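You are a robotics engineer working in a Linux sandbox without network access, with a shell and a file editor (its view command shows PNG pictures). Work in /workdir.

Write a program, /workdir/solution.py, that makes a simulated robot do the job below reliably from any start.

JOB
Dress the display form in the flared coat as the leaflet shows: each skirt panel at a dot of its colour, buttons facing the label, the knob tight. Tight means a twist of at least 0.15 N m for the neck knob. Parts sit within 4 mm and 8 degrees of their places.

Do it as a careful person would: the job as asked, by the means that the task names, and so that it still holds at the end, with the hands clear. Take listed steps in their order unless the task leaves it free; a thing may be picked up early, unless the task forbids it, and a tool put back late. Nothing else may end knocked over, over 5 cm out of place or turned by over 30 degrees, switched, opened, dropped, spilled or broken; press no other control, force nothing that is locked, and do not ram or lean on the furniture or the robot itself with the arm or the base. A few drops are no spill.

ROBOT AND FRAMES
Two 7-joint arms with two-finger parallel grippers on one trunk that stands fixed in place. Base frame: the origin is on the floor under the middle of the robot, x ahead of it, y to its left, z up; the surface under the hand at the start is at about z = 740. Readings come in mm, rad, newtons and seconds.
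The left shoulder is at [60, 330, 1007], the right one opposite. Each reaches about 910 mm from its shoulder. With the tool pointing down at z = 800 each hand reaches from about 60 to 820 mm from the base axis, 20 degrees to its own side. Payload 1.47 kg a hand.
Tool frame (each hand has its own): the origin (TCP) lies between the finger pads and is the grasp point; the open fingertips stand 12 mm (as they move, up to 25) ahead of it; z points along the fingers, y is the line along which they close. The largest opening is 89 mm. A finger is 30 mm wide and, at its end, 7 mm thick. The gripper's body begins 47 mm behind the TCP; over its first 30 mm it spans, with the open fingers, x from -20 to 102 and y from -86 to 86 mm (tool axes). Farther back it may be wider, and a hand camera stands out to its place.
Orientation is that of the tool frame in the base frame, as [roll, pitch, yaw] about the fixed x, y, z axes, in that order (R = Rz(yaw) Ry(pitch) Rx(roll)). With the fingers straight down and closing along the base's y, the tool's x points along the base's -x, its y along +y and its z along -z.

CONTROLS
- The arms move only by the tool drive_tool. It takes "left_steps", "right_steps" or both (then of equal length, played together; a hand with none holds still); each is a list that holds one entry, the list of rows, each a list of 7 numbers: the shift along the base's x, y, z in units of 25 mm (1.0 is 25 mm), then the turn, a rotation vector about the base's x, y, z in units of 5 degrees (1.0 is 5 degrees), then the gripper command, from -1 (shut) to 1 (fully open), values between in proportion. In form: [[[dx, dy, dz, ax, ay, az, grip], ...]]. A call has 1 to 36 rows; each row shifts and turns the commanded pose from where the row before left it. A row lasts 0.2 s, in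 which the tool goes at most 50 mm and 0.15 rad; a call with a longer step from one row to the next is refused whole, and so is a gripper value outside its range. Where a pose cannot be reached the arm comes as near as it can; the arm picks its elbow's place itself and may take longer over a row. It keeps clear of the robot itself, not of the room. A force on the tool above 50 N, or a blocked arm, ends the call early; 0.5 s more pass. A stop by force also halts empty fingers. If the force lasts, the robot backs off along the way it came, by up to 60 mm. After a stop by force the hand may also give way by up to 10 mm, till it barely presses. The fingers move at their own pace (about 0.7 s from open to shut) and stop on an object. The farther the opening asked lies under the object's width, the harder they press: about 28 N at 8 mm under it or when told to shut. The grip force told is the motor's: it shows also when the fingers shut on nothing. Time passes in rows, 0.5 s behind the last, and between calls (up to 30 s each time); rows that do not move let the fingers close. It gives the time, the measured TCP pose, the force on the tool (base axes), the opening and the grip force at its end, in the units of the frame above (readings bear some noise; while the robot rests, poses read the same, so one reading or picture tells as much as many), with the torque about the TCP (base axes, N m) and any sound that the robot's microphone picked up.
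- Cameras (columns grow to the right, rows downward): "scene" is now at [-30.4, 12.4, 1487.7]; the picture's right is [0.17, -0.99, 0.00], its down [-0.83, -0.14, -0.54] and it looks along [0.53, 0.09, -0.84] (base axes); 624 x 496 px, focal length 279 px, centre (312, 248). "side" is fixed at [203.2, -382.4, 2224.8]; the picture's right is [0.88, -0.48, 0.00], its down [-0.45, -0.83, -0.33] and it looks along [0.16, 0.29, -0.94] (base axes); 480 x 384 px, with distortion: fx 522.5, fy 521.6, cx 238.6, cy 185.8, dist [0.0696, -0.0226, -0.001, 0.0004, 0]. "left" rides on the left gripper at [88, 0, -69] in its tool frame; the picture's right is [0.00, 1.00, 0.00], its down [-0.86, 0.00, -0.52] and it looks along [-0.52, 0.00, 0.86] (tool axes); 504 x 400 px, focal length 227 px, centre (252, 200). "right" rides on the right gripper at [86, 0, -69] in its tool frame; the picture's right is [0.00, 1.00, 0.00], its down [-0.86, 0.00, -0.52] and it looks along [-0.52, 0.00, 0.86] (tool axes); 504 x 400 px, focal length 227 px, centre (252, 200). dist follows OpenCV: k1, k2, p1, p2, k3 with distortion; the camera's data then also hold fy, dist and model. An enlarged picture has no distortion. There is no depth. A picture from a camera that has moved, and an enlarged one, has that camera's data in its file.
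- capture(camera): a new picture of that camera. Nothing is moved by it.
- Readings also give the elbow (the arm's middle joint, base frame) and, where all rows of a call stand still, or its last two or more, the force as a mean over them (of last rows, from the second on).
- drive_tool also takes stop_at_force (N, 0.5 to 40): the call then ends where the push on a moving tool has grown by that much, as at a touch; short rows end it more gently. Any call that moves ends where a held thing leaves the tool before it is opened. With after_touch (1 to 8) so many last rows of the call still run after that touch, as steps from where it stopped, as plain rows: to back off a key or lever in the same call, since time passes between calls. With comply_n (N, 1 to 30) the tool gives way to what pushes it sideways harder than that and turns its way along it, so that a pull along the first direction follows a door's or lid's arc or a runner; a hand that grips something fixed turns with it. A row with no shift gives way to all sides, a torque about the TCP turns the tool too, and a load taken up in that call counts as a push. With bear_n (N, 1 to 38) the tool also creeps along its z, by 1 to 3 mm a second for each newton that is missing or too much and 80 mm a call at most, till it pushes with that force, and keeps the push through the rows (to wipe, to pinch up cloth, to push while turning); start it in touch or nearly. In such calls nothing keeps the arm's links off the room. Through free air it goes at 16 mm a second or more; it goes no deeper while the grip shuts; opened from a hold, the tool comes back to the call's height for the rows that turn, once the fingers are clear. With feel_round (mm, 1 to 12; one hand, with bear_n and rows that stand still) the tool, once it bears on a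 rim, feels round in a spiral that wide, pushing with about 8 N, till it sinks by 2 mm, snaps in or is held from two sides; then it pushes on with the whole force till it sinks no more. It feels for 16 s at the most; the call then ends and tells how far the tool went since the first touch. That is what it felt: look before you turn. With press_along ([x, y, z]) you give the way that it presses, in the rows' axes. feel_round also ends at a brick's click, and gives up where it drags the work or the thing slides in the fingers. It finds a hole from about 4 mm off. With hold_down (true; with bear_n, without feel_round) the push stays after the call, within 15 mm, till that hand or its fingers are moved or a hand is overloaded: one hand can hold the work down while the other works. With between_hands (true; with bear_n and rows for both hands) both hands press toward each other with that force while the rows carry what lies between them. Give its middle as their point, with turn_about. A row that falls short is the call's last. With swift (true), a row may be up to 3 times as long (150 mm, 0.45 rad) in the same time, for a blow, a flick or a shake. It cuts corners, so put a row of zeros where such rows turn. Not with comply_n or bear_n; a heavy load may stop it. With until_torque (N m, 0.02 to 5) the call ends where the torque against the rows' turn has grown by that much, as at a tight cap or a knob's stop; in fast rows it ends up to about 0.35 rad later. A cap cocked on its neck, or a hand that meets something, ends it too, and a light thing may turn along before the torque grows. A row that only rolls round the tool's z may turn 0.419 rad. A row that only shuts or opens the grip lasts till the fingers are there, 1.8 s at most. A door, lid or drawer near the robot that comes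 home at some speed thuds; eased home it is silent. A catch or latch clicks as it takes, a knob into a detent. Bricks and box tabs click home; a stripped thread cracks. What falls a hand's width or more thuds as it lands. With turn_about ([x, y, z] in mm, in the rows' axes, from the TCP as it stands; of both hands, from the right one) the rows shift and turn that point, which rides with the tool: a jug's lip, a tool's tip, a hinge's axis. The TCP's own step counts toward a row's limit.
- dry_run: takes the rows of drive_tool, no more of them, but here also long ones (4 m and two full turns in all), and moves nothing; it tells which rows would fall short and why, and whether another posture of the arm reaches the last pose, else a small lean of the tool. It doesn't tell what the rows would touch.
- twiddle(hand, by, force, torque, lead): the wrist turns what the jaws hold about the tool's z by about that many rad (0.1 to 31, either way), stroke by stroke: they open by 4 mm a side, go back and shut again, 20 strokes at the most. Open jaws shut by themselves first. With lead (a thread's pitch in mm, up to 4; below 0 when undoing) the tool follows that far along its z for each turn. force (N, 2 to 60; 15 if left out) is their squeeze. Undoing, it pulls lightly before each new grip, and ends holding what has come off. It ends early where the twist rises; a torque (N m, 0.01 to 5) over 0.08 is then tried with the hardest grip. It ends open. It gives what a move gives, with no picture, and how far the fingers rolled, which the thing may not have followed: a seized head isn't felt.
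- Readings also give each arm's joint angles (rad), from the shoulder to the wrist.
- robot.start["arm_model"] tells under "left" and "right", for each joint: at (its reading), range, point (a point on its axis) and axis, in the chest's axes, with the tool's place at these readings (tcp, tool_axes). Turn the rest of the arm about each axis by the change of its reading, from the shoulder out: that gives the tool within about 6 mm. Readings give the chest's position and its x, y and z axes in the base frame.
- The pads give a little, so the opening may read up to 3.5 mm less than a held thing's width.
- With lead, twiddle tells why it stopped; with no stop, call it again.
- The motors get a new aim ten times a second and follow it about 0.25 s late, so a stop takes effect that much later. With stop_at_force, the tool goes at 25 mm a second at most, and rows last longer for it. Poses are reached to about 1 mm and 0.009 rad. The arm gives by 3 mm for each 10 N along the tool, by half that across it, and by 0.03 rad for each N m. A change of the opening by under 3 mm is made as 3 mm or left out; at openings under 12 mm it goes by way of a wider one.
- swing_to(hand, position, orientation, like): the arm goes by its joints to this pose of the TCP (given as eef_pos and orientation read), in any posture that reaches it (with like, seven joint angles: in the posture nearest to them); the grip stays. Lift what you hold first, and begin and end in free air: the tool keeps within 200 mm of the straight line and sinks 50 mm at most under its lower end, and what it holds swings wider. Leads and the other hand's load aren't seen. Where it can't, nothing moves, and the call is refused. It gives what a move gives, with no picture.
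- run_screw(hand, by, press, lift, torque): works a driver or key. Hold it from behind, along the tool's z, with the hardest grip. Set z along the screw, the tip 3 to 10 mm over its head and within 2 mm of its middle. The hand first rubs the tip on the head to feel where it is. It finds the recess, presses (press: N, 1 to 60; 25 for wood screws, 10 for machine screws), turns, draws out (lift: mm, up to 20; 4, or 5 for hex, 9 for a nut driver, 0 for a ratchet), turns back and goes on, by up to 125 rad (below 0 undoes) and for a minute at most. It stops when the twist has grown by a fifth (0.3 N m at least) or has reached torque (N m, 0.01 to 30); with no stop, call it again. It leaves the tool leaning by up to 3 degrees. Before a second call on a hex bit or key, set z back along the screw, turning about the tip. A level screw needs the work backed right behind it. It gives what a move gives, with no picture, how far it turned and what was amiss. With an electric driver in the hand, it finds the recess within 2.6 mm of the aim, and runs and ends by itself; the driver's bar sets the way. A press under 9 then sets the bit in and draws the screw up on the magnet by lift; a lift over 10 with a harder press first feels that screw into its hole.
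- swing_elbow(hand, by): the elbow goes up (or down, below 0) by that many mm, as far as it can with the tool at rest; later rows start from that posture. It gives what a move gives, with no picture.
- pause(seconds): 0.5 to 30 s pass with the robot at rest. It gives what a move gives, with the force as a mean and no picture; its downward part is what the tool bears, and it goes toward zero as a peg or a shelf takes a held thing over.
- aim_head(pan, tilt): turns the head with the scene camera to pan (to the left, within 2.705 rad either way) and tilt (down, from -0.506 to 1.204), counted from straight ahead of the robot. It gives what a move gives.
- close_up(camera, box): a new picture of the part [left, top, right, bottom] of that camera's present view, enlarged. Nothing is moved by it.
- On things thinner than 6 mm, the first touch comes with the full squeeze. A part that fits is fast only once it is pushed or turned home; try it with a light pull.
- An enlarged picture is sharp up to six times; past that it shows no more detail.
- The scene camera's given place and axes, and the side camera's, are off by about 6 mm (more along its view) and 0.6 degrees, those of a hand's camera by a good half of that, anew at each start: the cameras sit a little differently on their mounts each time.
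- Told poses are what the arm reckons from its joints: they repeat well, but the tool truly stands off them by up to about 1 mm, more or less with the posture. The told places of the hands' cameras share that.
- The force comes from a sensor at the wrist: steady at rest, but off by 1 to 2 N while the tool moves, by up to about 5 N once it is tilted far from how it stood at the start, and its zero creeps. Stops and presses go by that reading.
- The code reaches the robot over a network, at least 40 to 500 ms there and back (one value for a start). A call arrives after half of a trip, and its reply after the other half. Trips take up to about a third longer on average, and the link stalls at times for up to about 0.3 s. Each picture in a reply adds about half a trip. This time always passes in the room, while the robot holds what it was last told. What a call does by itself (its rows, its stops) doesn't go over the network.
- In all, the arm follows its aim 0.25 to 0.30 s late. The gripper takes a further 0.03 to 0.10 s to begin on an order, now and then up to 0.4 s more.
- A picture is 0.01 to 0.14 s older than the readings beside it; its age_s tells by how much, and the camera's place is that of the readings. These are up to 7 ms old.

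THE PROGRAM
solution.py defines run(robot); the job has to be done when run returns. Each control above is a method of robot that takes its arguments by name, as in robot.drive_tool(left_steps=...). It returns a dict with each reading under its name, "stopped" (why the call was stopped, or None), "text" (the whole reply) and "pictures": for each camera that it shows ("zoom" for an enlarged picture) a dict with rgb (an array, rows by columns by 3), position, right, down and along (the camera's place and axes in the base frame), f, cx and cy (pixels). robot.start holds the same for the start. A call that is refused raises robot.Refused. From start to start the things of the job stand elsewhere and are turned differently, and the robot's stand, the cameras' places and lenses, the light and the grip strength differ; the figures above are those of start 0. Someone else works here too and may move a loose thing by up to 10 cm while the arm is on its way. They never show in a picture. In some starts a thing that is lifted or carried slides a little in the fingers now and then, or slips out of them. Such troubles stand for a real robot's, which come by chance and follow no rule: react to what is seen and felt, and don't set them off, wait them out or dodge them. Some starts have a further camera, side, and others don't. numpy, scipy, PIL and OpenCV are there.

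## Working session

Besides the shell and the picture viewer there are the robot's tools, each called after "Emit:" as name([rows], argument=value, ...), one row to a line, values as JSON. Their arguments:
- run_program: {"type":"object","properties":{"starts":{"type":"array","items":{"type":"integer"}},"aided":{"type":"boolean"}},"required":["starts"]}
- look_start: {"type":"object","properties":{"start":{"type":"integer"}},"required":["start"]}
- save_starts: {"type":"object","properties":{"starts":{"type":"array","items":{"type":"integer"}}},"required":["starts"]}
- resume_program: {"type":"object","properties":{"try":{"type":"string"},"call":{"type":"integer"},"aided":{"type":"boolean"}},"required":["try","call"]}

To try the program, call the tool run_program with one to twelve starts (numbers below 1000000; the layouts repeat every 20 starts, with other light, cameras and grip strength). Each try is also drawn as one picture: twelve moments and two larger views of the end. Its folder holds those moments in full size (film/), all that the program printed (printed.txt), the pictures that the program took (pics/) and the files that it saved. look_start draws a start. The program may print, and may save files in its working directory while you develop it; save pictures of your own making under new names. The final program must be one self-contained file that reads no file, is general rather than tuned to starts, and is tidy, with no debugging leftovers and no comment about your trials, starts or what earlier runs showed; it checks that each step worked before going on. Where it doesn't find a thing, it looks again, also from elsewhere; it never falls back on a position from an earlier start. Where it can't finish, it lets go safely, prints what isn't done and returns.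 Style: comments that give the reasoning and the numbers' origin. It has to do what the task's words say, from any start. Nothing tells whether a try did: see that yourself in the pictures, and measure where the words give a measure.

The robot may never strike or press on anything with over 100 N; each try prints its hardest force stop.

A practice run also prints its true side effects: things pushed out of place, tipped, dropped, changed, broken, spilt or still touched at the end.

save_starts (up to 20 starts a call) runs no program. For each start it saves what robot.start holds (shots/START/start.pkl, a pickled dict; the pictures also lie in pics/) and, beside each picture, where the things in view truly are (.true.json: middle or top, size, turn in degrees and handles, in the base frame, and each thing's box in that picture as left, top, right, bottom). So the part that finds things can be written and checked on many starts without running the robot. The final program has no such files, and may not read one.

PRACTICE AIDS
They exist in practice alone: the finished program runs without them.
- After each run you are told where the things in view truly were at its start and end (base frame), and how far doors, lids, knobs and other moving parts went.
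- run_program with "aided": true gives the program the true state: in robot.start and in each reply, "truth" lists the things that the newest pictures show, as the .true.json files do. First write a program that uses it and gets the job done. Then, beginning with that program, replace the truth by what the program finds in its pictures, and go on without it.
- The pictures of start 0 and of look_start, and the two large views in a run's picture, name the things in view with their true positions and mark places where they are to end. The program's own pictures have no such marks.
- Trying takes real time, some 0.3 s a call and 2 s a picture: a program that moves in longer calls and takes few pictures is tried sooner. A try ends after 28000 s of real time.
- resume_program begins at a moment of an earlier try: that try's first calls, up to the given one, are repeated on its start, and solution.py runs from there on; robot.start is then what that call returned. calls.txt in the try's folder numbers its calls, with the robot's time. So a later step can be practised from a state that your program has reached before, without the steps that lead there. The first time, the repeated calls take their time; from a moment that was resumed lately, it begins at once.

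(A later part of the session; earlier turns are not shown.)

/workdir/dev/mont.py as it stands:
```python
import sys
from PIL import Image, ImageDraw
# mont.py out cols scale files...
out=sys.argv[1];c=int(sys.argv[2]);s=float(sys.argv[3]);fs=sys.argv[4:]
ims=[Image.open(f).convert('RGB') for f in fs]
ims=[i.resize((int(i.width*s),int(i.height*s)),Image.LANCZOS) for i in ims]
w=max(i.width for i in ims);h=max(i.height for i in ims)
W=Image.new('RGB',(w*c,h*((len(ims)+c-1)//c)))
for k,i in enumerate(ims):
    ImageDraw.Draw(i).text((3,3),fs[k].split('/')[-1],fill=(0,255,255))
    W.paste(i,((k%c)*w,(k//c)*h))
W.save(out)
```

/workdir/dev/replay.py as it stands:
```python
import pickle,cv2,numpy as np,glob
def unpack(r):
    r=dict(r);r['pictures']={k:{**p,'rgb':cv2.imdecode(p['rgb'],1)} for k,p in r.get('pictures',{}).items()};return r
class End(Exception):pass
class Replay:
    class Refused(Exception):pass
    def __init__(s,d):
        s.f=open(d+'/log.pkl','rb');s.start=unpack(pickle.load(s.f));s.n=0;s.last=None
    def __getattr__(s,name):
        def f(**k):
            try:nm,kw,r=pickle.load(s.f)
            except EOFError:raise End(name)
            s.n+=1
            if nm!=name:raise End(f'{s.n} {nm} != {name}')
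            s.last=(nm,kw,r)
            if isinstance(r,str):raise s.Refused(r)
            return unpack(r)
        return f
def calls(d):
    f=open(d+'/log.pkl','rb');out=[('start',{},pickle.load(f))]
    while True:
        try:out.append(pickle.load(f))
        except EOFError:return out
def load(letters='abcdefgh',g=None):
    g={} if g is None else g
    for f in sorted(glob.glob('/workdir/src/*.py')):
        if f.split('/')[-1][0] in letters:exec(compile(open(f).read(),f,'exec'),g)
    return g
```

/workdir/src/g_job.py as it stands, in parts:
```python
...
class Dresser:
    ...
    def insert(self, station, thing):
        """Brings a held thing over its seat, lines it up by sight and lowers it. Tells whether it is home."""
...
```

Emit:
run_program(starts=[20,21,23,25,28,37])

```text
start 20: the program ran to its end; ended at 734 s after 399 calls; force stops 0; side effects: none; picture: runs/023_start20/film.png
truly, at the start (base frame, mm): skirt panel middle [358.0, 323.0, 755.0], turned 180.0 degrees; skirt panel middle [424.0, 323.0, 755.0], turned 180.0 degrees; skirt panel middle [490.0, 323.0, 755.0], turned 180.0 degrees; skirt panel middle [556.0, 323.0, 755.0], turned 180.0 degrees; skirt panel middle [622.0, 323.0, 755.0], turned 180.0 degrees; skirt panel middle [358.0, -103.0, 755.0], turned 0.0 degrees; skirt panel middle [424.0, -103.0, 755.0], turned 0.0 degrees; skirt panel middle [490.0, -103.0, 755.0], turned 0.0 degrees; skirt panel middle [556.0, -103.0, 755.0], turned 0.0 degrees; skirt panel middle [622.0, -103.0, 755.0], turned 0.0 degrees; coat sleeve middle [570.0, 507.0, 816.0], turned 90.0 degrees; coat sleeve middle [570.0, 443.0, 816.0], turned -90.0 degrees; waist belt middle [320.0, -313.0, 754.0], turned -35.0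 degrees; coat bodice middle [337.0, 472.0, 799.0], turned 92.0 degrees; stand collar middle [644.0, -308.0, 755.0], turned -28.0 degrees; neck disc middle [530.0, -305.0, 753.0], turned -5.0 degrees
truly, at the end (base frame, mm): skirt panel middle [495.0, 61.0, 830.0], turned -18.0 degrees; skirt panel middle [459.0, 111.0, 830.0], turned -90.0 degrees; skirt panel middle [553.0, 80.0, 830.0], turned 54.0 degrees; skirt panel middle [553.0, 142.0, 830.0], turned 126.0 degrees; skirt panel middle [495.0, 160.0, 830.0], turned -162.0 degrees; skirt panel middle [358.0, -103.0, 755.0], turned 0.0 degrees; skirt panel middle [469.0, 142.0, 830.0], turned -126.0 degrees; skirt panel middle [527.0, 160.0, 830.0], turned 162.0 degrees; skirt panel middle [527.0, 61.0, 830.0], turned 18.0 degrees; skirt panel middle [468.0, 80.0, 830.0], turned -54.0 degrees; coat sleeve middle [570.0, 506.0, 815.0], turned 90.0 degrees; coat sleeve middle [570.0, 444.0, 815.0], turned -90.0 degrees; waist belt middle [320.0, -313.0, 754.0], turned -35.0 degrees; coat bodice middle [337.0, 472.0, 799.0], turned 92.0 degrees; stand collar middle [644.0, -308.0, 755.0], turned -28.0 degrees; neck disc middle [530.0, -305.0, 753.0], turned -5.0 degrees
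 111.2 765.1] -179.9
[321 574s] checkpoint  723
[334 600s] refit cream panel 0.88 2 moved [-0.   2.6  0.8  0.4  0.5  0.2]
[338 610s] take cream panel left True cost 0.0 grip [0] w 9.9 F [ 0.  -0.5 -0.1]
[340 610s] refit cream panel 0.88 2 moved [ 0.5  0.5  0.3 -0.1  0.  -0. ]
   carried: strays(direct) 12 dq 8.1
[350 632s] refit cream panel 0.86 2 moved [0.2 0.  0.2 0.  0.1 0. ]
[350 632s]   sight [22.2  0.9 31.3  0.1 -2.3 -0.2] F [ 2.2 -0.6 -0.8] w 9.9
[353 635s] refit cream panel 0.85 2 moved [ 0.  -0.1 -0.1 -0.6 -0.1  1. ]
[353 635s]   sight [ 0.2  1.  12.3 -0.5 -2.4  0.9] F [ 2.3 -0.7 -1. ] w 9.9
[356 637s] refit cream panel 0.82 2 moved [-0.3 -0.  -0.5 -0.1 -0.1  0.2]
[356 637s]   sight [-0.6  0.5 12.1  0.  -2.7  0.5] F [ 2.3 -0.6 -0.9] w 9.9
[359 641s] refit cream panel 0.85 2 moved [ 0.2  0.2  0.1  0.4  0.1 -0.8]
[359 641s]   sight [-0.1  0.6  1.5  0.4 -2.6 -0.7] F [ 2.1 -0.8 -0.6] w 9.9
[363 645s] refit cream panel 0.93 2 moved [ 0.7 -0.4 -1.4 -0.3  2.6  0.4]
[363 645s] INSPECT cream panel True [ 0.   0.3 -0.3  0.  -0.1 -0.1] form [510.5 111.1 765.5] -179.9
[363 645s] checkpoint  810
[368 660s] refit cream panel 0.88 2 moved [0.4 2.4 0.9 0.3 0.6 0.2]
[372 668s] take cream panel left True cost 0.6 grip [0] w 9.9 F [ 0.  -0.6 -0.1]
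[374 668s] refit cream panel 0.9 2 moved [ 0.1  0.5 -0.3 -0.2  0.1  0.2]
   carried: strays(direct) 30 dq 11.6
[383 693s] refit cream panel 0.91 2 moved [ 0.1  0.1 -0.1  0.3 -0.2 -0.4]
[383 693s]   sight [22.1 -0.7 31.2  0.3 -2.8 -0.1] F [ 2.5 -1.7 -0.9] w 9.9
[386 697s] refit cream panel 0.89 2 moved [ 0.5  0.   0.5  0.1  0.1 -0. ]
[386 697s]   sight [ 0.4 -0.7 12.9  0.1 -2.4 -0.1] F [ 2.4 -1.5 -0.7] w 9.9
[389 701s] refit cream panel 0.87 2 moved [0.3 0.  0.3 0.1 0.  0. ]
[389 701s]   sight [-0.1 -0.5  1.6  0.1 -2.4 -0.1] F [ 2.6 -1.8 -0.7] w 9.9
[393 706s] refit cream panel 0.88 2 moved [ 0.3  0.2 -1.1 -0.1  2.3  0.2]
[393 706s] INSPECT cream panel True [-0.1 -0.7 -0.4  0.  -0.3  0.1] form [511.1 110.5 765.9] -180.0
[393 706s] checkpoint  878
Trying again: there is no way to bring the cream panel.
Trying again: there is no way to bring the cream panel.
Trying again: there is no way to bring the cream panel.
Trying again: there is no way to bring the cream panel.
Trying again: there is no way to bring the cream panel.
Trying again: there is no way to bring the cream panel.
Given up: there is no way to bring the cream panel.
Not done: 1 x cream panel, 1 x belt, 1 x bodice, 2 x sleeve, 1 x collar, 1 x neck disc, 1 x knob.

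start 21: the program crashed; ended at 1811 s after 3150 calls; force stops 0; side effects: form gore is still touched; picture: runs/023_start21/film.png
truly, at the start (base frame, mm): skirt panel middle [508.0, 373.0, 755.0], turned 180.0 degrees; skirt panel middle [574.0, 373.0, 755.0], turned 180.0 degrees; skirt panel middle [640.0, 373.0, 755.0], turned 180.0 degrees; skirt panel middle [706.0, 373.0, 755.0], turned 180.0 degrees; skirt panel middle [772.0, 373.0, 755.0], turned 180.0 degrees; skirt panel middle [508.0, -53.0, 755.0], turned 0.0 degrees; skirt panel middle [574.0, -53.0, 755.0], turned 0.0 degrees; skirt panel middle [640.0, -53.0, 755.0], turned 0.0 degrees; skirt panel middle [706.0, -53.0, 755.0], turned 0.0 degrees; skirt panel middle [772.0, -53.0, 755.0], turned 0.0 degrees; coat sleeve middle [720.0, 557.0, 816.0], turned 90.0 degrees; coat sleeve middle [720.0, 493.0, 816.0], turned -90.0 degrees; waist belt middle [483.0, -233.0, 755.0], turned -106.0 degrees; coat bodice middle [814.0, 567.0, 799.0], turned -150.0 degrees; stand collar middle [663.0, -267.0, 755.0], turned -10.0 degrees; neck disc middle [644.0, -207.0, 753.0], turned -115.0 degrees
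truly, at the end (base frame, mm): skirt panel middle [643.0, 113.0, 830.0], turned -18.0 degrees; skirt panel middle [701.0, 194.0, 830.0], turned 126.0 degrees; skirt panel middle [606.0, 163.0, 830.0], turned -90.0 degrees; skirt panel middle [701.0, 132.0, 830.0], turned 54.0 degrees; skirt panel middle [642.0, 212.0, 830.0], turned -162.0 degrees; skirt panel middle [508.0, -53.0, 755.0], turned 0.0 degrees; skirt panel middle [574.0, -53.0, 755.0], turned 0.0 degrees; skirt panel middle [480.0, 126.0, 957.0], turned 144.0 degrees; skirt panel middle [617.0, 132.0, 830.0], turned -54.0 degrees; skirt panel middle [772.0, -53.0, 755.0], turned 0.0 degrees; coat sleeve middle [720.0, 556.0, 816.0], turned 90.0 degrees; coat sleeve middle [720.0, 493.0, 816.0], turned -90.0 degrees; waist belt middle [483.0, -233.0, 755.0], turned -106.0 degrees; coat bodice middle [814.0, 567.0, 799.0], turned -150.0 degrees; stand collar middle [663.0, -267.0, 755.0], turned -10.0 degrees; neck disc middle [644.0, -207.0, 753.0], turned -115.0 degrees

  File "solution.py", line 966, in _leg
    self._leg(q)
    ~~~~~~~~~^^^
  [Previous line repeated 960 more times]
  File "solution.py", line 965, in _leg
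    self._leg((start + q) / 2)
    ~~~~~~~~~^^^^^^^^^^^^^^^^^
  File "solution.py", line 963, in _leg
    self.move(T)
    ~~~~~~~~~^^^
  File "solution.py", line 992, in move
    return self.drive(steps, **options)
           ~~~~~~~~~~^^^^^^^^^^^^^^^^^^
  File "solution.py", line 2195, in g
    r=f(self,*a,**k);after(self,r,*a,**k);return r
  File "solution.py", line 973, in drive
    if self.rig.call("drive_tool", **{f"{self.name}_steps": [np.array(rows[i:i + 36]).tolist()]}, **options)["stopped"]:
       ~~~~~~~~~~~~~^^^^^^^^^^^^^^^^^^^^^^^^^^^^^^^^^^^^^^^^^^^^^^^^^^^^^^^^^^^^^^^^^^^^^^^^^^^^^^^^^^^^^^^^
  File "solution.py", line 2269, in call
    r=_call(self,c,**k)
  File "solution.py", line 1013, in call
    reply = getattr(self.robot, control)(**arguments)
  File "solution.py", line 2174, in f
    try:r=getattr(s.r,name)(**k)
          ~~~~~~~~~~~~~~~~~^^^^^
    ~~~~~~~~~^^^^^^^^^^^^^^^^^^^^^^^^^^^^^^^^^^^^^^^^^^^^^^^^^^^^^^^^^^^^^^^^^^^^^^^^^^^^^^^^^^^^
    for chunk in iterable:
                 ^^^^^^^^
    yield from _iterencode_dict(o, _current_indent_level)
    yield from chunks
    yield from chunks
    yield from chunks
    yield from chunks
    yield buf + _floatstr(value)
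                ~~~~~~~~~^^^^^^^
RecursionError: maximum recursion depth exceeded

start 23: the program ran to its end; ended at 591 s after 336 calls; force stops 0; side effects: none; picture: runs/023_start23/film.png
truly, at the start (base frame, mm): skirt panel middle [458.0, 273.0, 755.0], turned 180.0 degrees; skirt panel middle [524.0, 273.0, 755.0], turned 180.0 degrees; skirt panel middle [590.0, 273.0, 755.0], turned 180.0 degrees; skirt panel middle [656.0, 273.0, 755.0], turned 180.0 degrees; skirt panel middle [722.0, 273.0, 755.0], turned 180.0 degrees; skirt panel middle [458.0, -153.0, 755.0], turned 0.0 degrees; skirt panel middle [524.0, -153.0, 755.0], turned 0.0 degrees; skirt panel middle [590.0, -153.0, 755.0], turned 0.0 degrees; skirt panel middle [656.0, -153.0, 755.0], turned 0.0 degrees; skirt panel middle [722.0, -153.0, 755.0], turned 0.0 degrees; coat sleeve middle [670.0, 457.0, 816.0], turned 90.0 degrees; coat sleeve middle [670.0, 393.0, 816.0], turned -90.0 degrees; waist belt middle [721.0, -362.0, 755.0], turned -166.0 degrees; coat bodice middle [536.0, 574.0, 767.0], turned -40.0 degrees; stand collar middle [458.0, -331.0, 755.0], turned 104.0 degrees; neck disc middle [481.0, -386.0, 751.0], turned -91.0 degrees
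truly, at the end (base frame, mm): skirt panel middle [653.0, 29.0, 830.0], turned 54.0 degrees; skirt panel middle [558.0, 59.0, 830.0], turned -90.0 degrees; skirt panel middle [594.0, 10.0, 830.0], turned -18.0 degrees; skirt panel middle [652.0, 91.0, 830.0], turned 126.0 degrees; skirt panel middle [594.0, 109.0, 830.0], turned -162.0 degrees; skirt panel middle [627.0, 10.0, 830.0], turned 18.0 degrees; skirt panel middle [569.0, 29.0, 830.0], turned -54.0 degrees; skirt panel middle [626.0, 110.0, 830.0], turned 162.0 degrees; skirt panel middle [656.0, -153.0, 755.0], turned 0.0 degrees; skirt panel middle [568.0, 90.0, 830.0], turned -126.0 degrees; coat sleeve middle [670.0, 456.0, 816.0], turned 90.0 degrees; coat sleeve middle [670.0, 393.0, 816.0], turned -90.0 degrees; waist belt middle [721.0, -362.0, 755.0], turned -166.0 degrees; coat bodice middle [536.0, 574.0, 767.0], turned -40.0 degrees; stand collar middle [458.0, -331.0, 755.0], turned 104.0 degrees; neck disc middle [481.0, -386.0, 751.0], turned -91.0 degrees
.2  0.1  0.2  0.3  0.1 -0.5]
[273 460s]   sight [22.4 -0.7 32.8  0.5 -2.3 -0.3] F [ 0.2 -0.1 -0.5] w 9.9
[275 463s] refit cream panel 0.96 1 moved [-0.1  0.  -0.  -0.1 -0.1  0.1]
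[275 463s]   sight [ 0.2  0.  11.8 -0.  -2.7 -0.2] F [-0.2  0.6 -0.2] w 9.9
[277 466s] refit cream panel 0.94 1 moved [ 0.1 -0.1  0.1 -0.1  0.1  0.3]
[277 466s]   sight [ 0.1  0.1  1.1 -0.3 -2.7  0.2] F [-0.2  0.3  0. ] w 9.9
[280 469s] refit cream panel 0.99 1 moved [ 0.8  0.2 -1.1 -0.   2.9  0.2]
[280 469s] INSPECT cream panel True [ 0.8  0.   0.4 -0.3  0.2  0.4] form [609.7  60.1 765.1] -179.6
[280 469s] checkpoint  616
[290 485s] refit cream panel 0.89 2 moved [-0.5  2.   1.5  0.4  0.5  0.4]
[294 493s] take cream panel left True cost 1.3 grip [8] w 9.9 F [ 0.6  0.  -0.6]
[296 493s] refit cream panel 0.87 2 moved [ 1.3 -0.2 -1.1  0.   0.4 -0.2]
Trying again: the left arm's swing ended early: stopped (left hand): the held thing left the tool; the commanded pose is now the measured one.
[297 501s] ASTRAY cream panel [426. -15. 928.] left
[297 501s] checkpoint  649
[304 513s] FOUND cream panel [447.  -7. 756.] up [ 0.89 -0.    0.47]
[304 513s] checkpoint  660
[311 524s] refit cream panel 0.89 2 moved [-0.7  0.3 -0.5 -0.   0.3 -0.1]
[315 532s] take cream panel left True cost 0.0 grip [0] w 9.9 F [ 0.6  0.2 -0.6]
[317 532s] refit cream panel 0.84 2 moved [ 0.2  0.5  0.8  0.   0.1 -0.3]
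   carried: strays(direct) 10 dq 5.8
[322 542s] refit cream panel 0.94 2 moved [ 0.  -0.1  0.1 -0.1 -0.   0.3]
[322 542s]   sight [21.4  0.7 31.9 -0.4 -2.7  0.9] F [ 0.6 -0.1 -1.3] w 9.9
[325 545s] refit cream panel 0.93 2 moved [ 0.3  0.1  0.3  0.2  0.1 -0.4]
[325 545s]   sight [-0.3  0.1 12.2  0.3 -2.4 -0.1] F [ 0.7 -0.1 -1.1] w 9.9
[328 549s] refit cream panel 0.88 2 moved [ 0.4 -0.1  0.5  0.   0.2  0.1]
[328 549s]   sight [ 0.1  0.1  1.1 -0.2 -2.6 -0.1] F [ 0.8 -0.3 -1.1] w 9.9
[332 553s] refit cream panel 0.95 2 moved [ 0.4 -0.1 -1.3 -0.2  2.6  0.3]
[332 553s] INSPECT cream panel True [ 0.1  0.2 -0.2 -0.2 -0.1  0.2] form [609.8  60.  765.3] -179.8
[332 553s] checkpoint  711
Trying again: there is no way to bring the cream panel.
Trying again: there is no way to bring the cream panel.
Trying again: there is no way to bring the cream panel.
Trying again: there is no way to bring the cream panel.
Trying again: there is no way to bring the cream panel.
Given up: there is no way to bring the cream panel.
Not done: 1 x cream panel, 1 x belt, 1 x bodice, 2 x sleeve, 1 x collar, 1 x neck disc, 1 x knob.

start 25: the program ran to its end; ended at 574 s after 323 calls; force stops 0; side effects: none; picture: runs/023_start25/film.png
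truly, at the start (base frame, mm): skirt panel middle [358.0, 273.0, 755.0], turned 180.0 degrees; skirt panel middle [424.0, 273.0, 755.0], turned 180.0 degrees; skirt panel middle [490.0, 273.0, 755.0], turned 180.0 degrees; skirt panel middle [556.0, 273.0, 755.0], turned 180.0 degrees; skirt panel middle [622.0, 273.0, 755.0], turned 180.0 degrees; skirt panel middle [358.0, -153.0, 755.0], turned 0.0 degrees; skirt panel middle [424.0, -153.0, 755.0], turned 0.0 degrees; skirt panel middle [490.0, -153.0, 755.0], turned 0.0 degrees; skirt panel middle [556.0, -153.0, 755.0], turned 0.0 degrees; skirt panel middle [622.0, -153.0, 755.0], turned 0.0 degrees; coat sleeve middle [570.0, 457.0, 816.0], turned 90.0 degrees; coat sleeve middle [570.0, 393.0, 816.0], turned -90.0 degrees; waist belt middle [320.0, -16.0, 755.0], turned 135.0 degrees; coat bodice middle [415.0, 542.0, 790.0], turned 107.0 degrees; stand collar middle [507.0, -297.0, 755.0], turned -64.0 degrees; neck disc middle [487.0, -385.0, 751.0], turned -158.0 degrees
truly, at the end (base frame, mm): skirt panel middle [495.0, 12.0, 830.0], turned -18.0 degrees; skirt panel middle [554.0, 31.0, 830.0], turned 54.0 degrees; skirt panel middle [553.0, 93.0, 830.0], turned 126.0 degrees; skirt panel middle [458.0, 61.0, 830.0], turned -90.0 degrees; skirt panel middle [495.0, 111.0, 830.0], turned -162.0 degrees; skirt panel middle [527.0, 12.0, 830.0], turned 18.0 degrees; skirt panel middle [469.0, 31.0, 830.0], turned -54.0 degrees; skirt panel middle [490.0, -153.0, 755.0], turned 0.0 degrees; skirt panel middle [469.0, 92.0, 830.0], turned -126.0 degrees; skirt panel middle [527.0, 111.0, 830.0], turned 162.0 degrees; coat sleeve middle [570.0, 456.0, 816.0], turned 90.0 degrees; coat sleeve middle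 [570.0, 393.0, 816.0], turned -90.0 degrees; waist belt middle [320.0, -16.0, 755.0], turned 135.0 degrees; coat bodice middle [415.0, 542.0, 790.0], turned 107.0 degrees; stand collar middle [507.0, -297.0, 755.0], turned -64.0 degrees; neck disc middle [487.0, -385.0, 751.0], turned -158.0 degrees
 cream panel 0.89 2 moved [ 0.5  0.3 -1.4  0.4  2.8 -0.2]
[267 457s] INSPECT cream panel True [ 0.6 -0.5 -0.4  0.2  0.1 -0. ] form [510.5  62.  764.6] -179.5
[267 457s] checkpoint  583
[271 464s] refit cream panel 0.88 2 moved [0.2 0.4 0.9 0.4 0.7 0.6]
[275 472s] take cream panel right True cost 0.0 grip [0] w 10.0 F [-0.2 -0.4  0.7]
[277 472s] refit cream panel 0.9 2 moved [ 0.4 -0.1 -0.2 -0.3 -0.   0.2]
   carried: strays(direct) 17 dq 7.5
[282 489s] refit cream panel 0.86 1 moved [ 0.1 -0.1 -0.2  0.2 -0.2 -0. ]
[282 489s]   sight [20.8 -0.7 30.9  0.4 -2.7 -0.1] F [-0.5 -0.5  0.2] w 10.0
[284 492s] refit cream panel 0.9 1 moved [-0.1  0.  -0.1 -0.1 -0.1  0.1]
[284 492s]   sight [-0.7  0.4 12.5 -0.  -2.4  0.1] F [-0.5 -0.5  0.7] w 10.0
[286 495s] refit cream panel 0.92 1 moved [ 0.1 -0.   0.   0.1  0.  -0.1]
[286 495s]   sight [-0.4  0.2  1.   0.1 -2.4 -0. ] F [-0.6 -0.5  0.9] w 10.0
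[289 498s] refit cream panel 0.98 1 moved [-0.2 -0.4 -1.6 -0.1  2.   0.1]
[289 498s] INSPECT cream panel True [-0.4  0.3 -0.5 -0.  -0.4  0.2] form [510.4  61.5 764.1] -179.7
[289 498s] checkpoint  634
[296 508s] refit cream panel 0.91 2 moved [0.5 1.4 0.2 0.5 0.7 0.7]
[300 517s] take cream panel left True cost 4.1 grip [1] w 10.0 F [-0.1  0.1  0.2]
[302 517s] refit cream panel 0.92 2 moved [-0.1  0.4 -0.2  0.1  0.2 -0.5]
   carried: strays(direct) 43 dq 7.4
[308 528s] refit cream panel 0.77 2 moved [ 0.1 -0.1  0.1 -0.   0.1  0.3]
[308 528s]   sight [22.2 -0.6 31.1  0.1 -2.6  0.4] F [-0.9  1.3 -0.4] w 10.0
[311 531s] refit cream panel 0.73 2 moved [-0.   0.1 -0.3 -0.1 -0.1 -0.1]
[311 531s]   sight [ 0.3  0.3 11.5 -0.  -2.7  0. ] F [-0.7  1.4 -0.3] w 10.0
[314 535s] refit cream panel 0.71 2 moved [ 0.2  0.1  0.2  0.   0.1 -0.1]
[314 535s]   sight [ 0.1  0.1  1.1 -0.  -2.7  0.1] F [-0.5  1.3 -0.3] w 10.0
[318 540s] refit cream panel 0.83 2 moved [ 0.  -0.1 -0.9 -0.1  2.8  0.2]
[318 540s] INSPECT cream panel True [ 0.3 -0.  -0.2 -0.2  0.   0.2] form [510.2  61.3 764.7] -179.6
[318 540s] checkpoint  684
Trying again: there is no way to bring the cream panel.
Trying again: there is no way to bring the cream panel.
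Trying again: there is no way to bring the cream panel.
Trying again: there is no way to bring the cream panel.
Trying again: there is no way to bring the cream panel.
Trying again: there is no way to bring the cream panel.
Given up: there is no way to bring the cream panel.
Not done: 1 x cream panel, 1 x belt, 1 x bodice, 2 x sleeve, 1 x collar, 1 x neck disc, 1 x knob.

start 28: the program crashed; ended at 2272 s after 3165 calls; force stops 0; side effects: form gore is still touched; picture: runs/023_start28/film.png
truly, at the start (base frame, mm): skirt panel middle [308.0, 173.0, 755.0], turned 180.0 degrees; skirt panel middle [374.0, 173.0, 755.0], turned 180.0 degrees; skirt panel middle [440.0, 173.0, 755.0], turned 180.0 degrees; skirt panel middle [506.0, 173.0, 755.0], turned 180.0 degrees; skirt panel middle [572.0, 173.0, 755.0], turned 180.0 degrees; skirt panel middle [308.0, -253.0, 755.0], turned 0.0 degrees; skirt panel middle [374.0, -253.0, 755.0], turned 0.0 degrees; skirt panel middle [440.0, -253.0, 755.0], turned 0.0 degrees; skirt panel middle [506.0, -253.0, 755.0], turned 0.0 degrees; skirt panel middle [572.0, -253.0, 755.0], turned 0.0 degrees; coat sleeve middle [520.0, 357.0, 816.0], turned 90.0 degrees; coat sleeve middle [520.0, 293.0, 816.0], turned -90.0 degrees; waist belt middle [349.0, -474.0, 755.0], turned 165.0 degrees; coat bodice middle [609.0, 300.0, 799.0], turned -165.0 degrees; stand collar middle [465.0, -397.0, 755.0], turned -134.0 degrees; neck disc middle [498.0, -467.0, 753.0], turned -78.0 degrees
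truly, at the end (base frame, mm): skirt panel middle [444.0, 9.0, 830.0], turned -162.0 degrees; skirt panel middle [502.0, -9.0, 830.0], turned 126.0 degrees; skirt panel middle [503.0, -71.0, 830.0], turned 54.0 degrees; skirt panel middle [444.0, -90.0, 830.0], turned -18.0 degrees; skirt panel middle [407.0, -40.0, 830.0], turned -90.0 degrees; skirt panel middle [418.0, -10.0, 830.0], turned -126.0 degrees; skirt panel middle [403.0, -242.0, 949.0], turned -69.0 degrees; skirt panel middle [476.0, -90.0, 830.0], turned 18.0 degrees; skirt panel middle [506.0, -253.0, 755.0], turned 0.0 degrees; skirt panel middle [572.0, -253.0, 755.0], turned 0.0 degrees; coat sleeve middle [520.0, 356.0, 816.0], turned 90.0 degrees; coat sleeve middle [520.0, 293.0, 816.0], turned -90.0 degrees; waist belt middle [349.0, -474.0, 755.0], turned 165.0 degrees; coat bodice middle [609.0, 300.0, 799.0], turned -165.0 degrees; stand collar middle [465.0, -397.0, 755.0], turned -134.0 degrees; neck disc middle [498.0, -467.0, 753.0], turned -78.0 degrees

  File "solution.py", line 966, in _leg
    self._leg(q)
    ~~~~~~~~~^^^
  [Previous line repeated 965 more times]
  File "solution.py", line 965, in _leg
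    self._leg((start + q) / 2)
    ~~~~~~~~~^^^^^^^^^^^^^^^^^
  File "solution.py", line 963, in _leg
    self.move(T)
    ~~~~~~~~~^^^
  File "solution.py", line 992, in move
    return self.drive(steps, **options)
           ~~~~~~~~~~^^^^^^^^^^^^^^^^^^
  File "solution.py", line 2195, in g
    r=f(self,*a,**k);after(self,r,*a,**k);return r
  File "solution.py", line 973, in drive
    if self.rig.call("drive_tool", **{f"{self.name}_steps": [np.array(rows[i:i + 36]).tolist()]}, **options)["stopped"]:
       ~~~~~~~~~~~~~^^^^^^^^^^^^^^^^^^^^^^^^^^^^^^^^^^^^^^^^^^^^^^^^^^^^^^^^^^^^^^^^^^^^^^^^^^^^^^^^^^^^^^^^
  File "solution.py", line 2269, in call
    r=_call(self,c,**k)
  File "solution.py", line 1013, in call
    reply = getattr(self.robot, control)(**arguments)
  File "solution.py", line 2174, in f
    try:r=getattr(s.r,name)(**k)
          ~~~~~~~~~~~~~~~~~^^^^^
    ~~~~~~~~~^^^^^^^^^^^^^^^^^^^^^^^^^^^^^^^^^^^^^^^^^^^^^^^^^^^^^^^^^^^^^^^^^^^^^^^^^^^^^^^^^^^^
    for chunk in iterable:
                 ^^^^^^^^
    yield from _iterencode_dict(o, _current_indent_level)
    yield from chunks
    yield from chunks
    yield from chunks
    yield from chunks
    yield buf + _floatstr(value)
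                ~~~~~~~~~^^^^^^^
RecursionError: maximum recursion depth exceeded

start 37: the program ran to its end; ended at 602 s after 345 calls; force stops 0; side effects: none; picture: runs/023_start37/film.png
truly, at the start (base frame, mm): skirt panel middle [508.0, 223.0, 755.0], turned 180.0 degrees; skirt panel middle [574.0, 223.0, 755.0], turned 180.0 degrees; skirt panel middle [640.0, 223.0, 755.0], turned 180.0 degrees; skirt panel middle [706.0, 223.0, 755.0], turned 180.0 degrees; skirt panel middle [772.0, 223.0, 755.0], turned 180.0 degrees; skirt panel middle [508.0, -203.0, 755.0], turned 0.0 degrees; skirt panel middle [574.0, -203.0, 755.0], turned 0.0 degrees; skirt panel middle [640.0, -203.0, 755.0], turned 0.0 degrees; skirt panel middle [706.0, -203.0, 755.0], turned 0.0 degrees; skirt panel middle [772.0, -203.0, 755.0], turned 0.0 degrees; coat sleeve middle [720.0, 407.0, 816.0], turned 90.0 degrees; coat sleeve middle [720.0, 343.0, 816.0], turned -90.0 degrees; waist belt middle [694.0, -400.0, 755.0], turned 23.0 degrees; coat bodice middle [651.0, 409.0, 799.0], turned 101.0 degrees; stand collar middle [477.0, -86.0, 755.0], turned -57.0 degrees; neck disc middle [616.0, -406.0, 753.0], turned 81.0 degrees
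truly, at the end (base frame, mm): skirt panel middle [663.0, 54.0, 830.0], turned 126.0 degrees; skirt panel middle [605.0, -26.0, 830.0], turned -18.0 degrees; skirt panel middle [663.0, -7.0, 830.0], turned 54.0 degrees; skirt panel middle [568.0, 23.0, 830.0], turned -90.0 degrees; skirt panel middle [604.0, 73.0, 830.0], turned -162.0 degrees; skirt panel middle [579.0, 54.0, 830.0], turned -126.0 degrees; skirt panel middle [638.0, 73.0, 830.0], turned 162.0 degrees; skirt panel middle [640.0, -203.0, 755.0], turned 0.0 degrees; skirt panel middle [579.0, -7.0, 830.0], turned -54.0 degrees; skirt panel middle [636.0, -27.0, 830.0], turned 18.0 degrees; coat sleeve middle [720.0, 406.0, 815.0], turned 90.0 degrees; coat sleeve middle [720.0, 343.0, 815.0], turned -90.0 degrees; waist belt middle [694.0, -400.0, 755.0], turned 23.0 degrees; coat bodice middle [651.0, 409.0, 799.0], turned 101.0 degrees; stand collar middle [477.0, -86.0, 755.0], turned -57.0 degrees; neck disc middle [616.0, -406.0, 753.0], turned 81.0 degrees
.8
[284 480s] checkpoint  611
[288 486s] refit cream panel 0.89 2 moved [ 0.  -0.9  0.6  0.3  0.7  0.5]
[292 495s] take cream panel right True cost 0.0 grip [0] w 10.0 F [-0.2 -0.3  0.4]
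[294 495s] refit cream panel 0.91 2 moved [ 0.6 -0.1  0.3  0.1  0.3 -0.3]
   carried: strays(direct) 15 dq 8.9
[299 505s] refit cream panel 0.93 1 moved [ 0.1 -0.  -0.   0.  -0.1  0. ]
[299 505s]   sight [22.6 -0.7 31.8 -0.  -2.9  0.1] F [ 0.1 -0.6  0.3] w 10.0
[301 507s] refit cream panel 0.93 1 moved [-0.2  0.  -0.2  0.  -0.1 -0.1]
[301 507s]   sight [-1.2  0.5 11.9  0.1 -2.9  0.1] F [0.2 0.  0. ] w 10.0
[303 509s] refit cream panel 0.9 1 moved [ 0.2  0.   0.2 -0.   0.1 -0. ]
[303 509s]   sight [-0.3  0.2 12.9 -0.3 -2.5  0.1] F [0.3 0.3 0.5] w 10.0
[305 512s] refit cream panel 0.91 1 moved [-0.  -0.   0.1  0.  -0.  -0. ]
[305 512s]   sight [-0.5 -0.   1.4 -0.2 -2.5  0.1] F [ 0.  -0.4  0. ] w 10.0
[308 515s] refit cream panel 0.99 1 moved [ 0.7  0.1 -1.1  0.1  2.6  0.1]
[308 515s] INSPECT cream panel True [ 0.6 -0.2  0.2 -0.1  0.1  0.3] form [620.9  22.7 765.1] 179.7
[308 515s] checkpoint  653
[318 531s] refit cream panel 0.91 2 moved [ 0.6  0.3 -1.6  0.2  0.3  0.2]
[322 541s] take cream panel left True cost 0.7 grip [2] w 10.0 F [ 0.  -0.1 -0.3]
[324 541s] refit cream panel 0.85 2 moved [ 2.8  0.3  2.5 -0.1  4.3 -0.1]
   carried: strays(direct) 0 dq 5.7
[331 555s] refit cream panel 0.88 2 moved [ 0.  -0.1  0.3  0.1  0.5  0.1]
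[331 555s]   sight [22.2 -0.6 32.5 -0.  -2.1  0.4] F [-0.1 -0.1  0.4] w 10.0
[334 558s] refit cream panel 0.87 2 moved [ 0.  -0.1  0.   0.1 -0.  -0.2]
[334 558s]   sight [ 0.1  0.  11.7  0.1 -2.5 -0.1] F [-0.1  0.  -0.1] w 10.0
[337 562s] refit cream panel 0.81 2 moved [ 0.2 -0.1  0.5 -0.1  0.1  0. ]
[337 562s]   sight [-0.2 -0.7  1.2  0.2 -2.6 -0.2] F [-0.2 -0.4 -0.1] w 10.0
[341 566s] refit cream panel 0.94 2 moved [ 0.4  0.1 -1.6 -0.4  2.7  0.1]
[341 566s] INSPECT cream panel True [ 0.3 -0.8 -0.4 -0.1  0.1 -0. ] form [620.1  22.5 765. ] 179.7
[341 566s] checkpoint  713
Trying again: there is no way to bring the cream panel.
Trying again: there is no way to bring the cream panel.
Trying again: there is no way to bring the cream panel.
Trying again: there is no way to bring the cream panel.
Trying again: there is no way to bring the cream panel.
Trying again: there is no way to bring the cream panel.
Given up: there is no way to bring the cream panel.
Not done: 1 x cream panel, 1 x belt, 1 x bodice, 2 x sleeve, 1 x collar, 1 x neck disc, 1 x knob.
```

```bash
cd /workdir && cat > /tmp/a.py <<'EOF'
import sys;sys.path.insert(0,'/workdir/dev')
from replay import *
np.set_printoptions(precision=2,suppress=True,linewidth=200)
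for d in ('023_start21','023_start28','023_start20','023_start23','023_start25','023_start37'):
    C=calls('/workdir/runs/'+d);k=0
    for i,(n,a,r) in enumerate(C):
        if isinstance(r,str):
            k+=1
            if k<5:
                h=a['hand'];prev=[c for c in C[:i] if not isinstance(c[2],str) and h+'_joint angles' in c[2]][-1][2]
                print(d,i,n,h,np.array(a['position']),'like',np.array(a['like']),'from',np.array(prev[h+'_joint angles']),r[:230])
    print(d,'refusals',k)
EOF
python /tmp/a.py; grep -h "ASTRAY\|FOUND\|Trying\|LAID\|FORM\|False" runs/023_*/printed.txt | grep -v "no way to bring" | cut -c1-160
```

```text
023_start21 74 swing_to left [527.15 210.76 937.93] like [ 0.84 -0.12 -0.31  2.61  1.13 -0.31 -0.34] from [-0.35 -0.11  0.86  2.47  1.29  0.49 -1.37] it found no way there; nothing moved
023_start21 137 swing_to left [530.49 281.61 924.81] like [-0.43  0.    0.27  2.78 -0.65 -0.65 -0.04] from [-0.48  0.85  0.61  1.34 -0.41  1.09 -1.42] it found no way there; nothing moved
023_start21 247 swing_to left [441.5  131.32 955.93] like [-0.98 -0.18  1.36  3.01 -0.2  -1.06 -1.44] from [-0.27  0.42  0.84  1.96 -0.3   0.12  0.45] it found no way there; nothing moved
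023_start21 249 swing_to left [441.5  131.32 955.93] like [-0.98 -0.18  1.36  3.01 -0.2  -1.06 -1.44] from [-0.59  0.12  1.06  2.48 -0.28 -0.47 -0.47] it found no way there; nothing moved
023_start21 refusals 1938
023_start28 101 swing_to right [ 430.83 -129.83  889.94] like [-1.15 -0.27  1.21  2.69  1.76  1.23 -2.5 ] from [ 0.98  0.73 -1.19  1.5   0.7   1.64  2.1 ] it found no way there; nothing moved
023_start28 193 swing_to left [286.65 -21.19 942.47] like [ 0.71  0.02  0.61  3.    0.57 -1.07  0.22] from [ 1.26  0.72 -0.12  1.4   0.05  1.11  2.71] it found no way there; nothing moved
023_start28 195 swing_to left [286.65 -21.19 942.47] like [ 0.71  0.02  0.61  3.    0.57 -1.07  0.22] from [1.   0.37 0.24 2.2  0.32 0.03 1.46] it found no way there; nothing moved
023_start28 254 swing_to left [382.09 -96.92 889.85] like [ 0.68  0.83  0.87  1.65 -1.41  1.94  2.5 ] from [ 0.81  0.85  0.94  1.06 -1.38  1.6   1.92] it found no way there; nothing moved
023_start28 refusals 1945
023_start20 73 swing_to left [413.61 110.63 890.84] like [-1.    0.75  1.86  2.85 -2.13  1.44  2.29] from [-1.5   0.82  2.34  2.77 -1.01  1.35  0.17] it found no way there; nothing moved
023_start20 179 swing_to left [441.3  221.4  901.36] like [ 2.5   0.64 -1.91  2.68  2.75  0.09 -1.12] from [ 1.99 -0.46 -1.75  2.34  2.6  -0.78  2.2 ] it found no way there; nothing moved
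023_start20 180 swing_to left [396.89 273.14 834.52] like [ 2.25  0.09 -1.83  2.51  2.67 -0.35  0.54] from [ 1.99 -0.46 -1.75  2.34  2.6  -0.78  2.2 ] it found no way there; nothing moved
023_start20 183 swing_to left [441.3  221.4  901.36] like [ 2.5   0.64 -1.91  2.68  2.75  0.09 -1.12] from [ 2.19  0.09 -1.77  2.51  2.66 -0.35  0.56] it found no way there; nothing moved
023_start20 refusals 4
023_start23 refusals 0
023_start25 98 swing_to right [ 290.53  196.4  1043.78] like [ 1.5   0.06 -0.66  2.24  1.86  1.1  -2.53] from [ 1.13  0.89 -0.03  1.11 -0.01  1.22  2.69] it found no way there; nothing moved
023_start25 132 swing_to right [ 483.15  244.87 1037.78] like [ 0.83  0.62  0.23  1.1  -0.28  1.11 -0.39] from [0.78 0.7  0.23 1.58 0.16 0.55 2.38] it found no way there; nothing moved
023_start25 305 swing_to left [ 567.84 -120.61 1094.82] like [ 0.74  0.29 -0.27  1.74  1.58  0.96 -1.86] from [ 1.02  1.29 -1.11  0.75  1.21  1.42  1.91] it found no way there; nothing moved
023_start25 refusals 3
023_start37 115 swing_to right [505.06 210.43 939.84] like [ 1.09  0.5  -0.29  1.67  0.81  0.54 -1.52] from [ 0.97  1.11 -0.45  0.88  0.82  1.02  2.  ] it found no way there; nothing moved
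023_start37 163 swing_to left [524.47 224.12 900.56] like [ 0.01 -0.07  0.34  2.73  0.42 -0.28 -0.54] from [ 0.27  0.18 -0.04  2.27  0.14  0.68 -1.44] it found no way there; nothing moved
023_start37 refusals 2
[36 85s] FORM turned 0 [509.5 110.4 764.9] -180.0
[112 225s] INSPECT red panel False [ 5.4  1.4  6.8  0.3  1.8 -1.3] form [510.9 110.4 765.6] -179.9
[127 261s] FORM turned -108 [510.6 110.  765.4] 71.8
[135 273s] take red panel left False cost 0.0 grip [1] w 24.8 F [ 2.  -1.5 -0.5]
[214 404s] FORM turned 144 [510.9 110.2 765.7] -144.3
[269 498s] FORM turned -36 [511.2 110.3 765.5] -179.9
[35 75s] FORM turned 0 [658.8 159.8 766. ] 180.0
[122 247s] FORM turned -180 [658.8 159.8 765.8] 0.5
[199 380s] FORM turned 180 [658.3 161.4 766. ] -179.8
[206 396s] take cream panel right False cost 0.3 grip [0] w 24.3 F [ 0.3 -1.   0.5]
[37 80s] FORM turned 0 [609.9  59.9 765.1] -180.0
[125 240s] FORM turned 109 [610.   60.  765.3] -71.5
[202 354s] FORM turned -108 [609.2  59.9 765.5] -179.7
Trying again: the left arm's swing ended early: stopped (left hand): the held thing left the tool; the commanded pose is now the measured one.
[297 501s] ASTRAY cream panel [426. -15. 928.] left
[304 513s] FOUND cream panel [447.  -7. 756.] up [ 0.89 -0.    0.47]
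[33 75s] FORM turned 0 [509.6  59.9 764.2] -180.0
[164 305s] FORM turned 36 [511.1  60.2 764.5] -144.2
[219 391s] FORM turned -36 [511.   61.1 764.7] -179.7
[34 88s] FORM turned 0 [460.1 -40.  764.6] -180.0
[179 377s] FORM turned 0 [459.7 -40.1 764.6] -179.9
[53 133s] FORM turned 0 [616.9  23.6 764.8] -180.0
[149 284s] FORM turned 108 [619.2  26.5 764.9] -72.0
[231 406s] FORM turned -108 [620.   22.9 765. ] 179.9
```

```bash
cd /workdir && cat > /tmp/a.py <<'EOF'
import sys;sys.path.insert(0,'/workdir/dev')
from replay import *
np.set_printoptions(precision=2,suppress=True,linewidth=200)
for d,a0 in (('023_start21',246),('023_start28',252)):
    C=calls('/workdir/runs/'+d);k=0
    for i,(n,a,r) in enumerate(C):
        if a0<=i<a0+22:
            if isinstance(r,str):print(i,'REF',np.array(a['position']),np.array(a['like']),r[:60])
            else:print(i,n,np.array(a.get('like',[])),'->',np.array(r.get('left_joint angles',[])),r.get('left_eef_pos'),r.get('stopped'))
    print(np.array(C[0][2]['arm_model']['left']['range']).T)
EOF
python /tmp/a.py; grep -n -B8 -A14 "INSPECT red panel False" runs/023_start20/printed.txt | cut -c1-170
```

```text
246 swing_to [-0.27  0.42  0.84  1.97 -0.28  0.12  0.43] -> [-0.27  0.42  0.84  1.96 -0.3   0.12  0.45] [634.1, -22.4, 995.9] None
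247 REF [441.5  131.32 955.93] [-0.98 -0.18  1.36  3.01 -0.2  -1.06 -1.44] it found no way there; nothing moved
248 swing_to [-0.63  0.12  1.1   2.49 -0.25 -0.47 -0.5 ] -> [-0.59  0.12  1.06  2.48 -0.28 -0.47 -0.47] [550.2, 27.8, 1006.7] None
249 REF [441.5  131.32 955.93] [-0.98 -0.18  1.36  3.01 -0.2  -1.06 -1.44] it found no way there; nothing moved
250 swing_to [-0.79 -0.03  1.21  2.75 -0.24 -0.76 -0.96] -> [-0.56 -0.02  0.99  2.75 -0.23 -0.76 -0.98] [499.0, 72.9, 984.8] None
251 REF [441.5  131.32 955.93] [-0.98 -0.18  1.36  3.01 -0.2  -1.06 -1.44] it found no way there; nothing moved
252 swing_to [-0.77 -0.1   1.18  2.88 -0.22 -0.91 -1.21] -> [-0.71 -0.09  1.11  2.88 -0.22 -0.91 -1.21] [470.6, 99.8, 974.9] None
253 REF [441.5  131.32 955.93] [-0.98 -0.18  1.36  3.01 -0.2  -1.06 -1.44] it found no way there; nothing moved
254 REF [456.73 115.26 966.93] [-0.84 -0.13  1.24  2.95 -0.21 -0.98 -1.33] it found no way there; nothing moved
255 drive_tool [] -> [-0.73 -0.09  1.13  2.95 -0.18 -0.98 -1.38] [456.7, 115.2, 966.5] None
256 REF [441.5  131.32 955.93] [-0.98 -0.18  1.36  3.01 -0.2  -1.06 -1.44] it found no way there; nothing moved
257 REF [449.33 122.73 963.02] [-0.85 -0.14  1.25  2.98 -0.19 -1.02 -1.41] it found no way there; nothing moved
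258 drive_tool [] -> [-0.47 -0.07  0.89  2.98 -0.13 -1.   -1.5 ] [449.3, 122.5, 962.8] None
259 REF [441.5  131.32 955.93] [-0.98 -0.18  1.36  3.01 -0.2  -1.06 -1.44] it found no way there; nothing moved
260 REF [445.97 126.37 965.44] [-0.72 -0.12  1.13  3.   -0.17 -1.03 -1.47] it found no way there; nothing moved
261 REF [447.84 124.41 965.69] [-0.6  -0.1   1.01  2.99 -0.15 -1.02 -1.48] it found no way there; nothing moved
262 drive_tool [] -> [-0.47 -0.08  0.89  2.99 -0.12 -1.02 -1.51] [448.0, 124.1, 965.3] None
263 REF [445.97 126.37 965.44] [-0.72 -0.12  1.13  3.   -0.17 -1.03 -1.47] it found no way there; nothing moved
264 REF [447.1  125.01 966.86] [-0.6  -0.1   1.01  2.99 -0.15 -1.02 -1.49] it found no way there; nothing moved
265 drive_tool [] -> [-0.47 -0.09  0.89  3.   -0.12 -1.02 -1.51] [447.0, 125.2, 966.9] None
266 REF [445.97 126.37 965.44] [-0.72 -0.12  1.13  3.   -0.17 -1.03 -1.47] it found no way there; nothing moved
267 REF [446.67 125.72 967.17] [-0.6  -0.11  1.01  3.   -0.15 -1.02 -1.49] it found no way there; nothing moved
[[-3.05 -2.02 -3.05 -0.05 -3.05 -1.66 -3.05]
 [ 3.05  2.06  3.05  3.16  3.05  3.11  3.05]]
252 close_up [] -> [] None None
253 swing_to [ 0.83  0.83  0.89  1.07 -1.35  1.58  1.92] -> [ 0.81  0.85  0.94  1.06 -1.38  1.6   1.92] [395.7, -281.8, 1024.6] None
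254 REF [382.09 -96.92 889.85] [ 0.68  0.83  0.87  1.65 -1.41  1.94  2.5 ] it found no way there; nothing moved
255 REF [ 388.56 -197.72  941.94] [ 0.75  0.84  0.9   1.36 -1.39  1.77  2.21] it found no way there; nothing moved
256 swing_to [ 0.78  0.84  0.92  1.21 -1.39  1.68  2.06] -> [ 0.8   0.83  0.88  1.21 -1.36  1.67  2.06] [391.5, -243.0, 980.3] None
257 REF [ 388.56 -197.72  941.94] [ 0.75  0.84  0.9   1.36 -1.39  1.77  2.21] it found no way there; nothing moved
258 drive_tool [] -> [ 0.8   0.83  0.88  1.21 -1.36  1.67  2.06] [391.9, -242.8, 980.0] None
259 REF [382.09 -96.92 889.85] [ 0.68  0.83  0.87  1.65 -1.41  1.94  2.5 ] it found no way there; nothing moved
260 REF [ 387.5  -172.63  925.19] [ 0.74  0.83  0.88  1.43 -1.38  1.8   2.28] it found no way there; nothing moved
261 REF [ 389.81 -208.76  950.06] [ 0.77  0.83  0.88  1.32 -1.37  1.74  2.17] it found no way there; nothing moved
262 drive_tool [] -> [ 0.8   0.83  0.88  1.21 -1.36  1.67  2.06] [391.9, -242.8, 979.9] None
263 REF [ 387.5  -172.63  925.19] [ 0.74  0.83  0.88  1.43 -1.38  1.8   2.28] it found no way there; nothing moved
264 REF [ 389.81 -208.76  950.06] [ 0.77  0.83  0.88  1.32 -1.37  1.74  2.17] it found no way there; nothing moved
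265 drive_tool [] -> [ 0.8   0.83  0.88  1.21 -1.36  1.67  2.06] [391.8, -242.8, 979.9] None
266 REF [ 387.5  -172.63  925.19] [ 0.74  0.83  0.88  1.43 -1.38  1.8   2.28] it found no way there; nothing moved
267 REF [ 389.81 -208.76  950.06] [ 0.77  0.83  0.88  1.32 -1.37  1.74  2.17] it found no way there; nothing moved
268 drive_tool [] -> [ 0.8   0.83  0.88  1.21 -1.36  1.67  2.06] [391.8, -242.8, 979.9] None
269 REF [ 387.5  -172.63  925.19] [ 0.74  0.83  0.88  1.43 -1.38  1.8   2.28] it found no way there; nothing moved
270 REF [ 389.81 -208.76  950.06] [ 0.77  0.83  0.88  1.32 -1.37  1.74  2.17] it found no way there; nothing moved
271 drive_tool [] -> [ 0.8   0.83  0.88  1.21 -1.36  1.67  2.06] [391.8, -242.8, 979.9] None
272 REF [ 387.5  -172.63  925.19] [ 0.74  0.83  0.88  1.43 -1.38  1.8   2.28] it found no way there; nothing moved
273 REF [ 389.81 -208.76  950.06] [ 0.77  0.83  0.88  1.32 -1.37  1.74  2.17] it found no way there; nothing moved
[[-3.05 -2.02 -3.05 -0.05 -3.05 -1.66 -3.05]
 [ 3.05  2.06  3.05  3.16  3.05  3.11  3.05]]
32-   carried: strays(direct) 46 dq 8.4
33-[102 214s] refit red panel 0.9 2 moved [-0.1 -0.1 -0.1 -0.1 -0.1  0.2]
34-[102 214s]   sight [23.2 -0.5 32.8 -0.2 -2.3  0.2] F [ 1.  -1.3  3.2] w 9.9
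35-[105 217s] refit red panel 0.86 2 moved [-0.2 -0.1 -0.2 -0.1  0.1 -0. ]
36-[105 217s]   sight [-0.   0.1 12.4 -0.2 -2.4  0.2] F [ 0.9 -1.4  3.1] w 9.9
37-[108 221s] refit red panel 0.89 2 moved [-0.2 -0.1 -0.2 -0.1 -0.  -0.1]
38-[108 221s]   sight [-0.1  0.3  1.7 -0.2 -2.4  0.2] F [ 1.1 -1.4  3.1] w 9.9
39-[112 225s] refit red panel 0.73 2 moved [-0.2  0.8 -2.2  0.3  2.4 -0.3]
40:[112 225s] INSPECT red panel False [ 5.4  1.4  6.8  0.3  1.8 -1.3] form [510.9 110.4 765.6] -179.9
41-[112 225s] checkpoint  334
42-[122 255s] take form left True cost 0.0 grip [0] w 6.8 F [  0.1  -0.2 -12.8]
43-[127 261s] FORM turned -108 [510.6 110.  765.4] 71.8
44-[135 273s] refit red panel 0.92 2 moved [-3.3 -0.6 -6.3 -0.  -1.5  1.1]
45-[135 273s] take red panel left False cost 0.0 grip [1] w 24.8 F [ 2.  -1.5 -0.5]
46-[142 284s] refit red panel 0.91 2 moved [-0.1 -0.3  0.1 -0.   0.  -0.1]
47-[144]    stopped: stopped in row 8 (left hand): the force on the tool changed by as much as was asked; the commanded pose now lies on the row's line, as far along as t
48-[148 295s] take red panel left True cost 0.0 grip [1] w 9.9 F [ 1.8 -1.6 -1.1]
49-[150 295s] refit red panel 0.87 2 moved [-0.   0.8  0.7  0.6 -0.1 -0.9]
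50-   carried: strays(direct) 86 dq 5.8
51-[155 303s] refit red panel 0.89 2 moved [-0.2 -0.1 -0.3  0.   0.2  0. ]
52-[155 303s]   sight [22.6 -0.7 32.9  0.  -2.2  0.2] F [ 1.  -1.6  1. ] w 9.9
53-[157 306s] refit red panel 0.87 1 moved [-0.2 -0.1 -0.4 -0.2 -0.1  0.3]
54-[157 306s]   sight [-0.6  0.6 11.6 -0.4 -2.8  0. ] F [ 0.9 -1.5  1. ] w 9.9
```

```bash
cd /workdir/runs/023_start20 && python ../../dev/mont.py /tmp/m2.png 1 1 o0108_sight.jpg o0112_inspect.jpg; cd ../023_start28; ls film; python ../../dev/mont.py /tmp/m.png 2 0.8 film/*end* 2>/dev/null || ls film
```

```text
00_0s.png
01_49s.png
02_144s.png
03_227s.png
04_356s.png
05_543s.png
06_825s.png
07_1014s.png
08_1248s.png
09_1534s.png
10_1885s.png
11_2272s.png
00_0s.png
01_49s.png
02_144s.png
03_227s.png
04_356s.png
05_543s.png
06_825s.png
07_1014s.png
08_1248s.png
09_1534s.png
10_1885s.png
11_2272s.png
```

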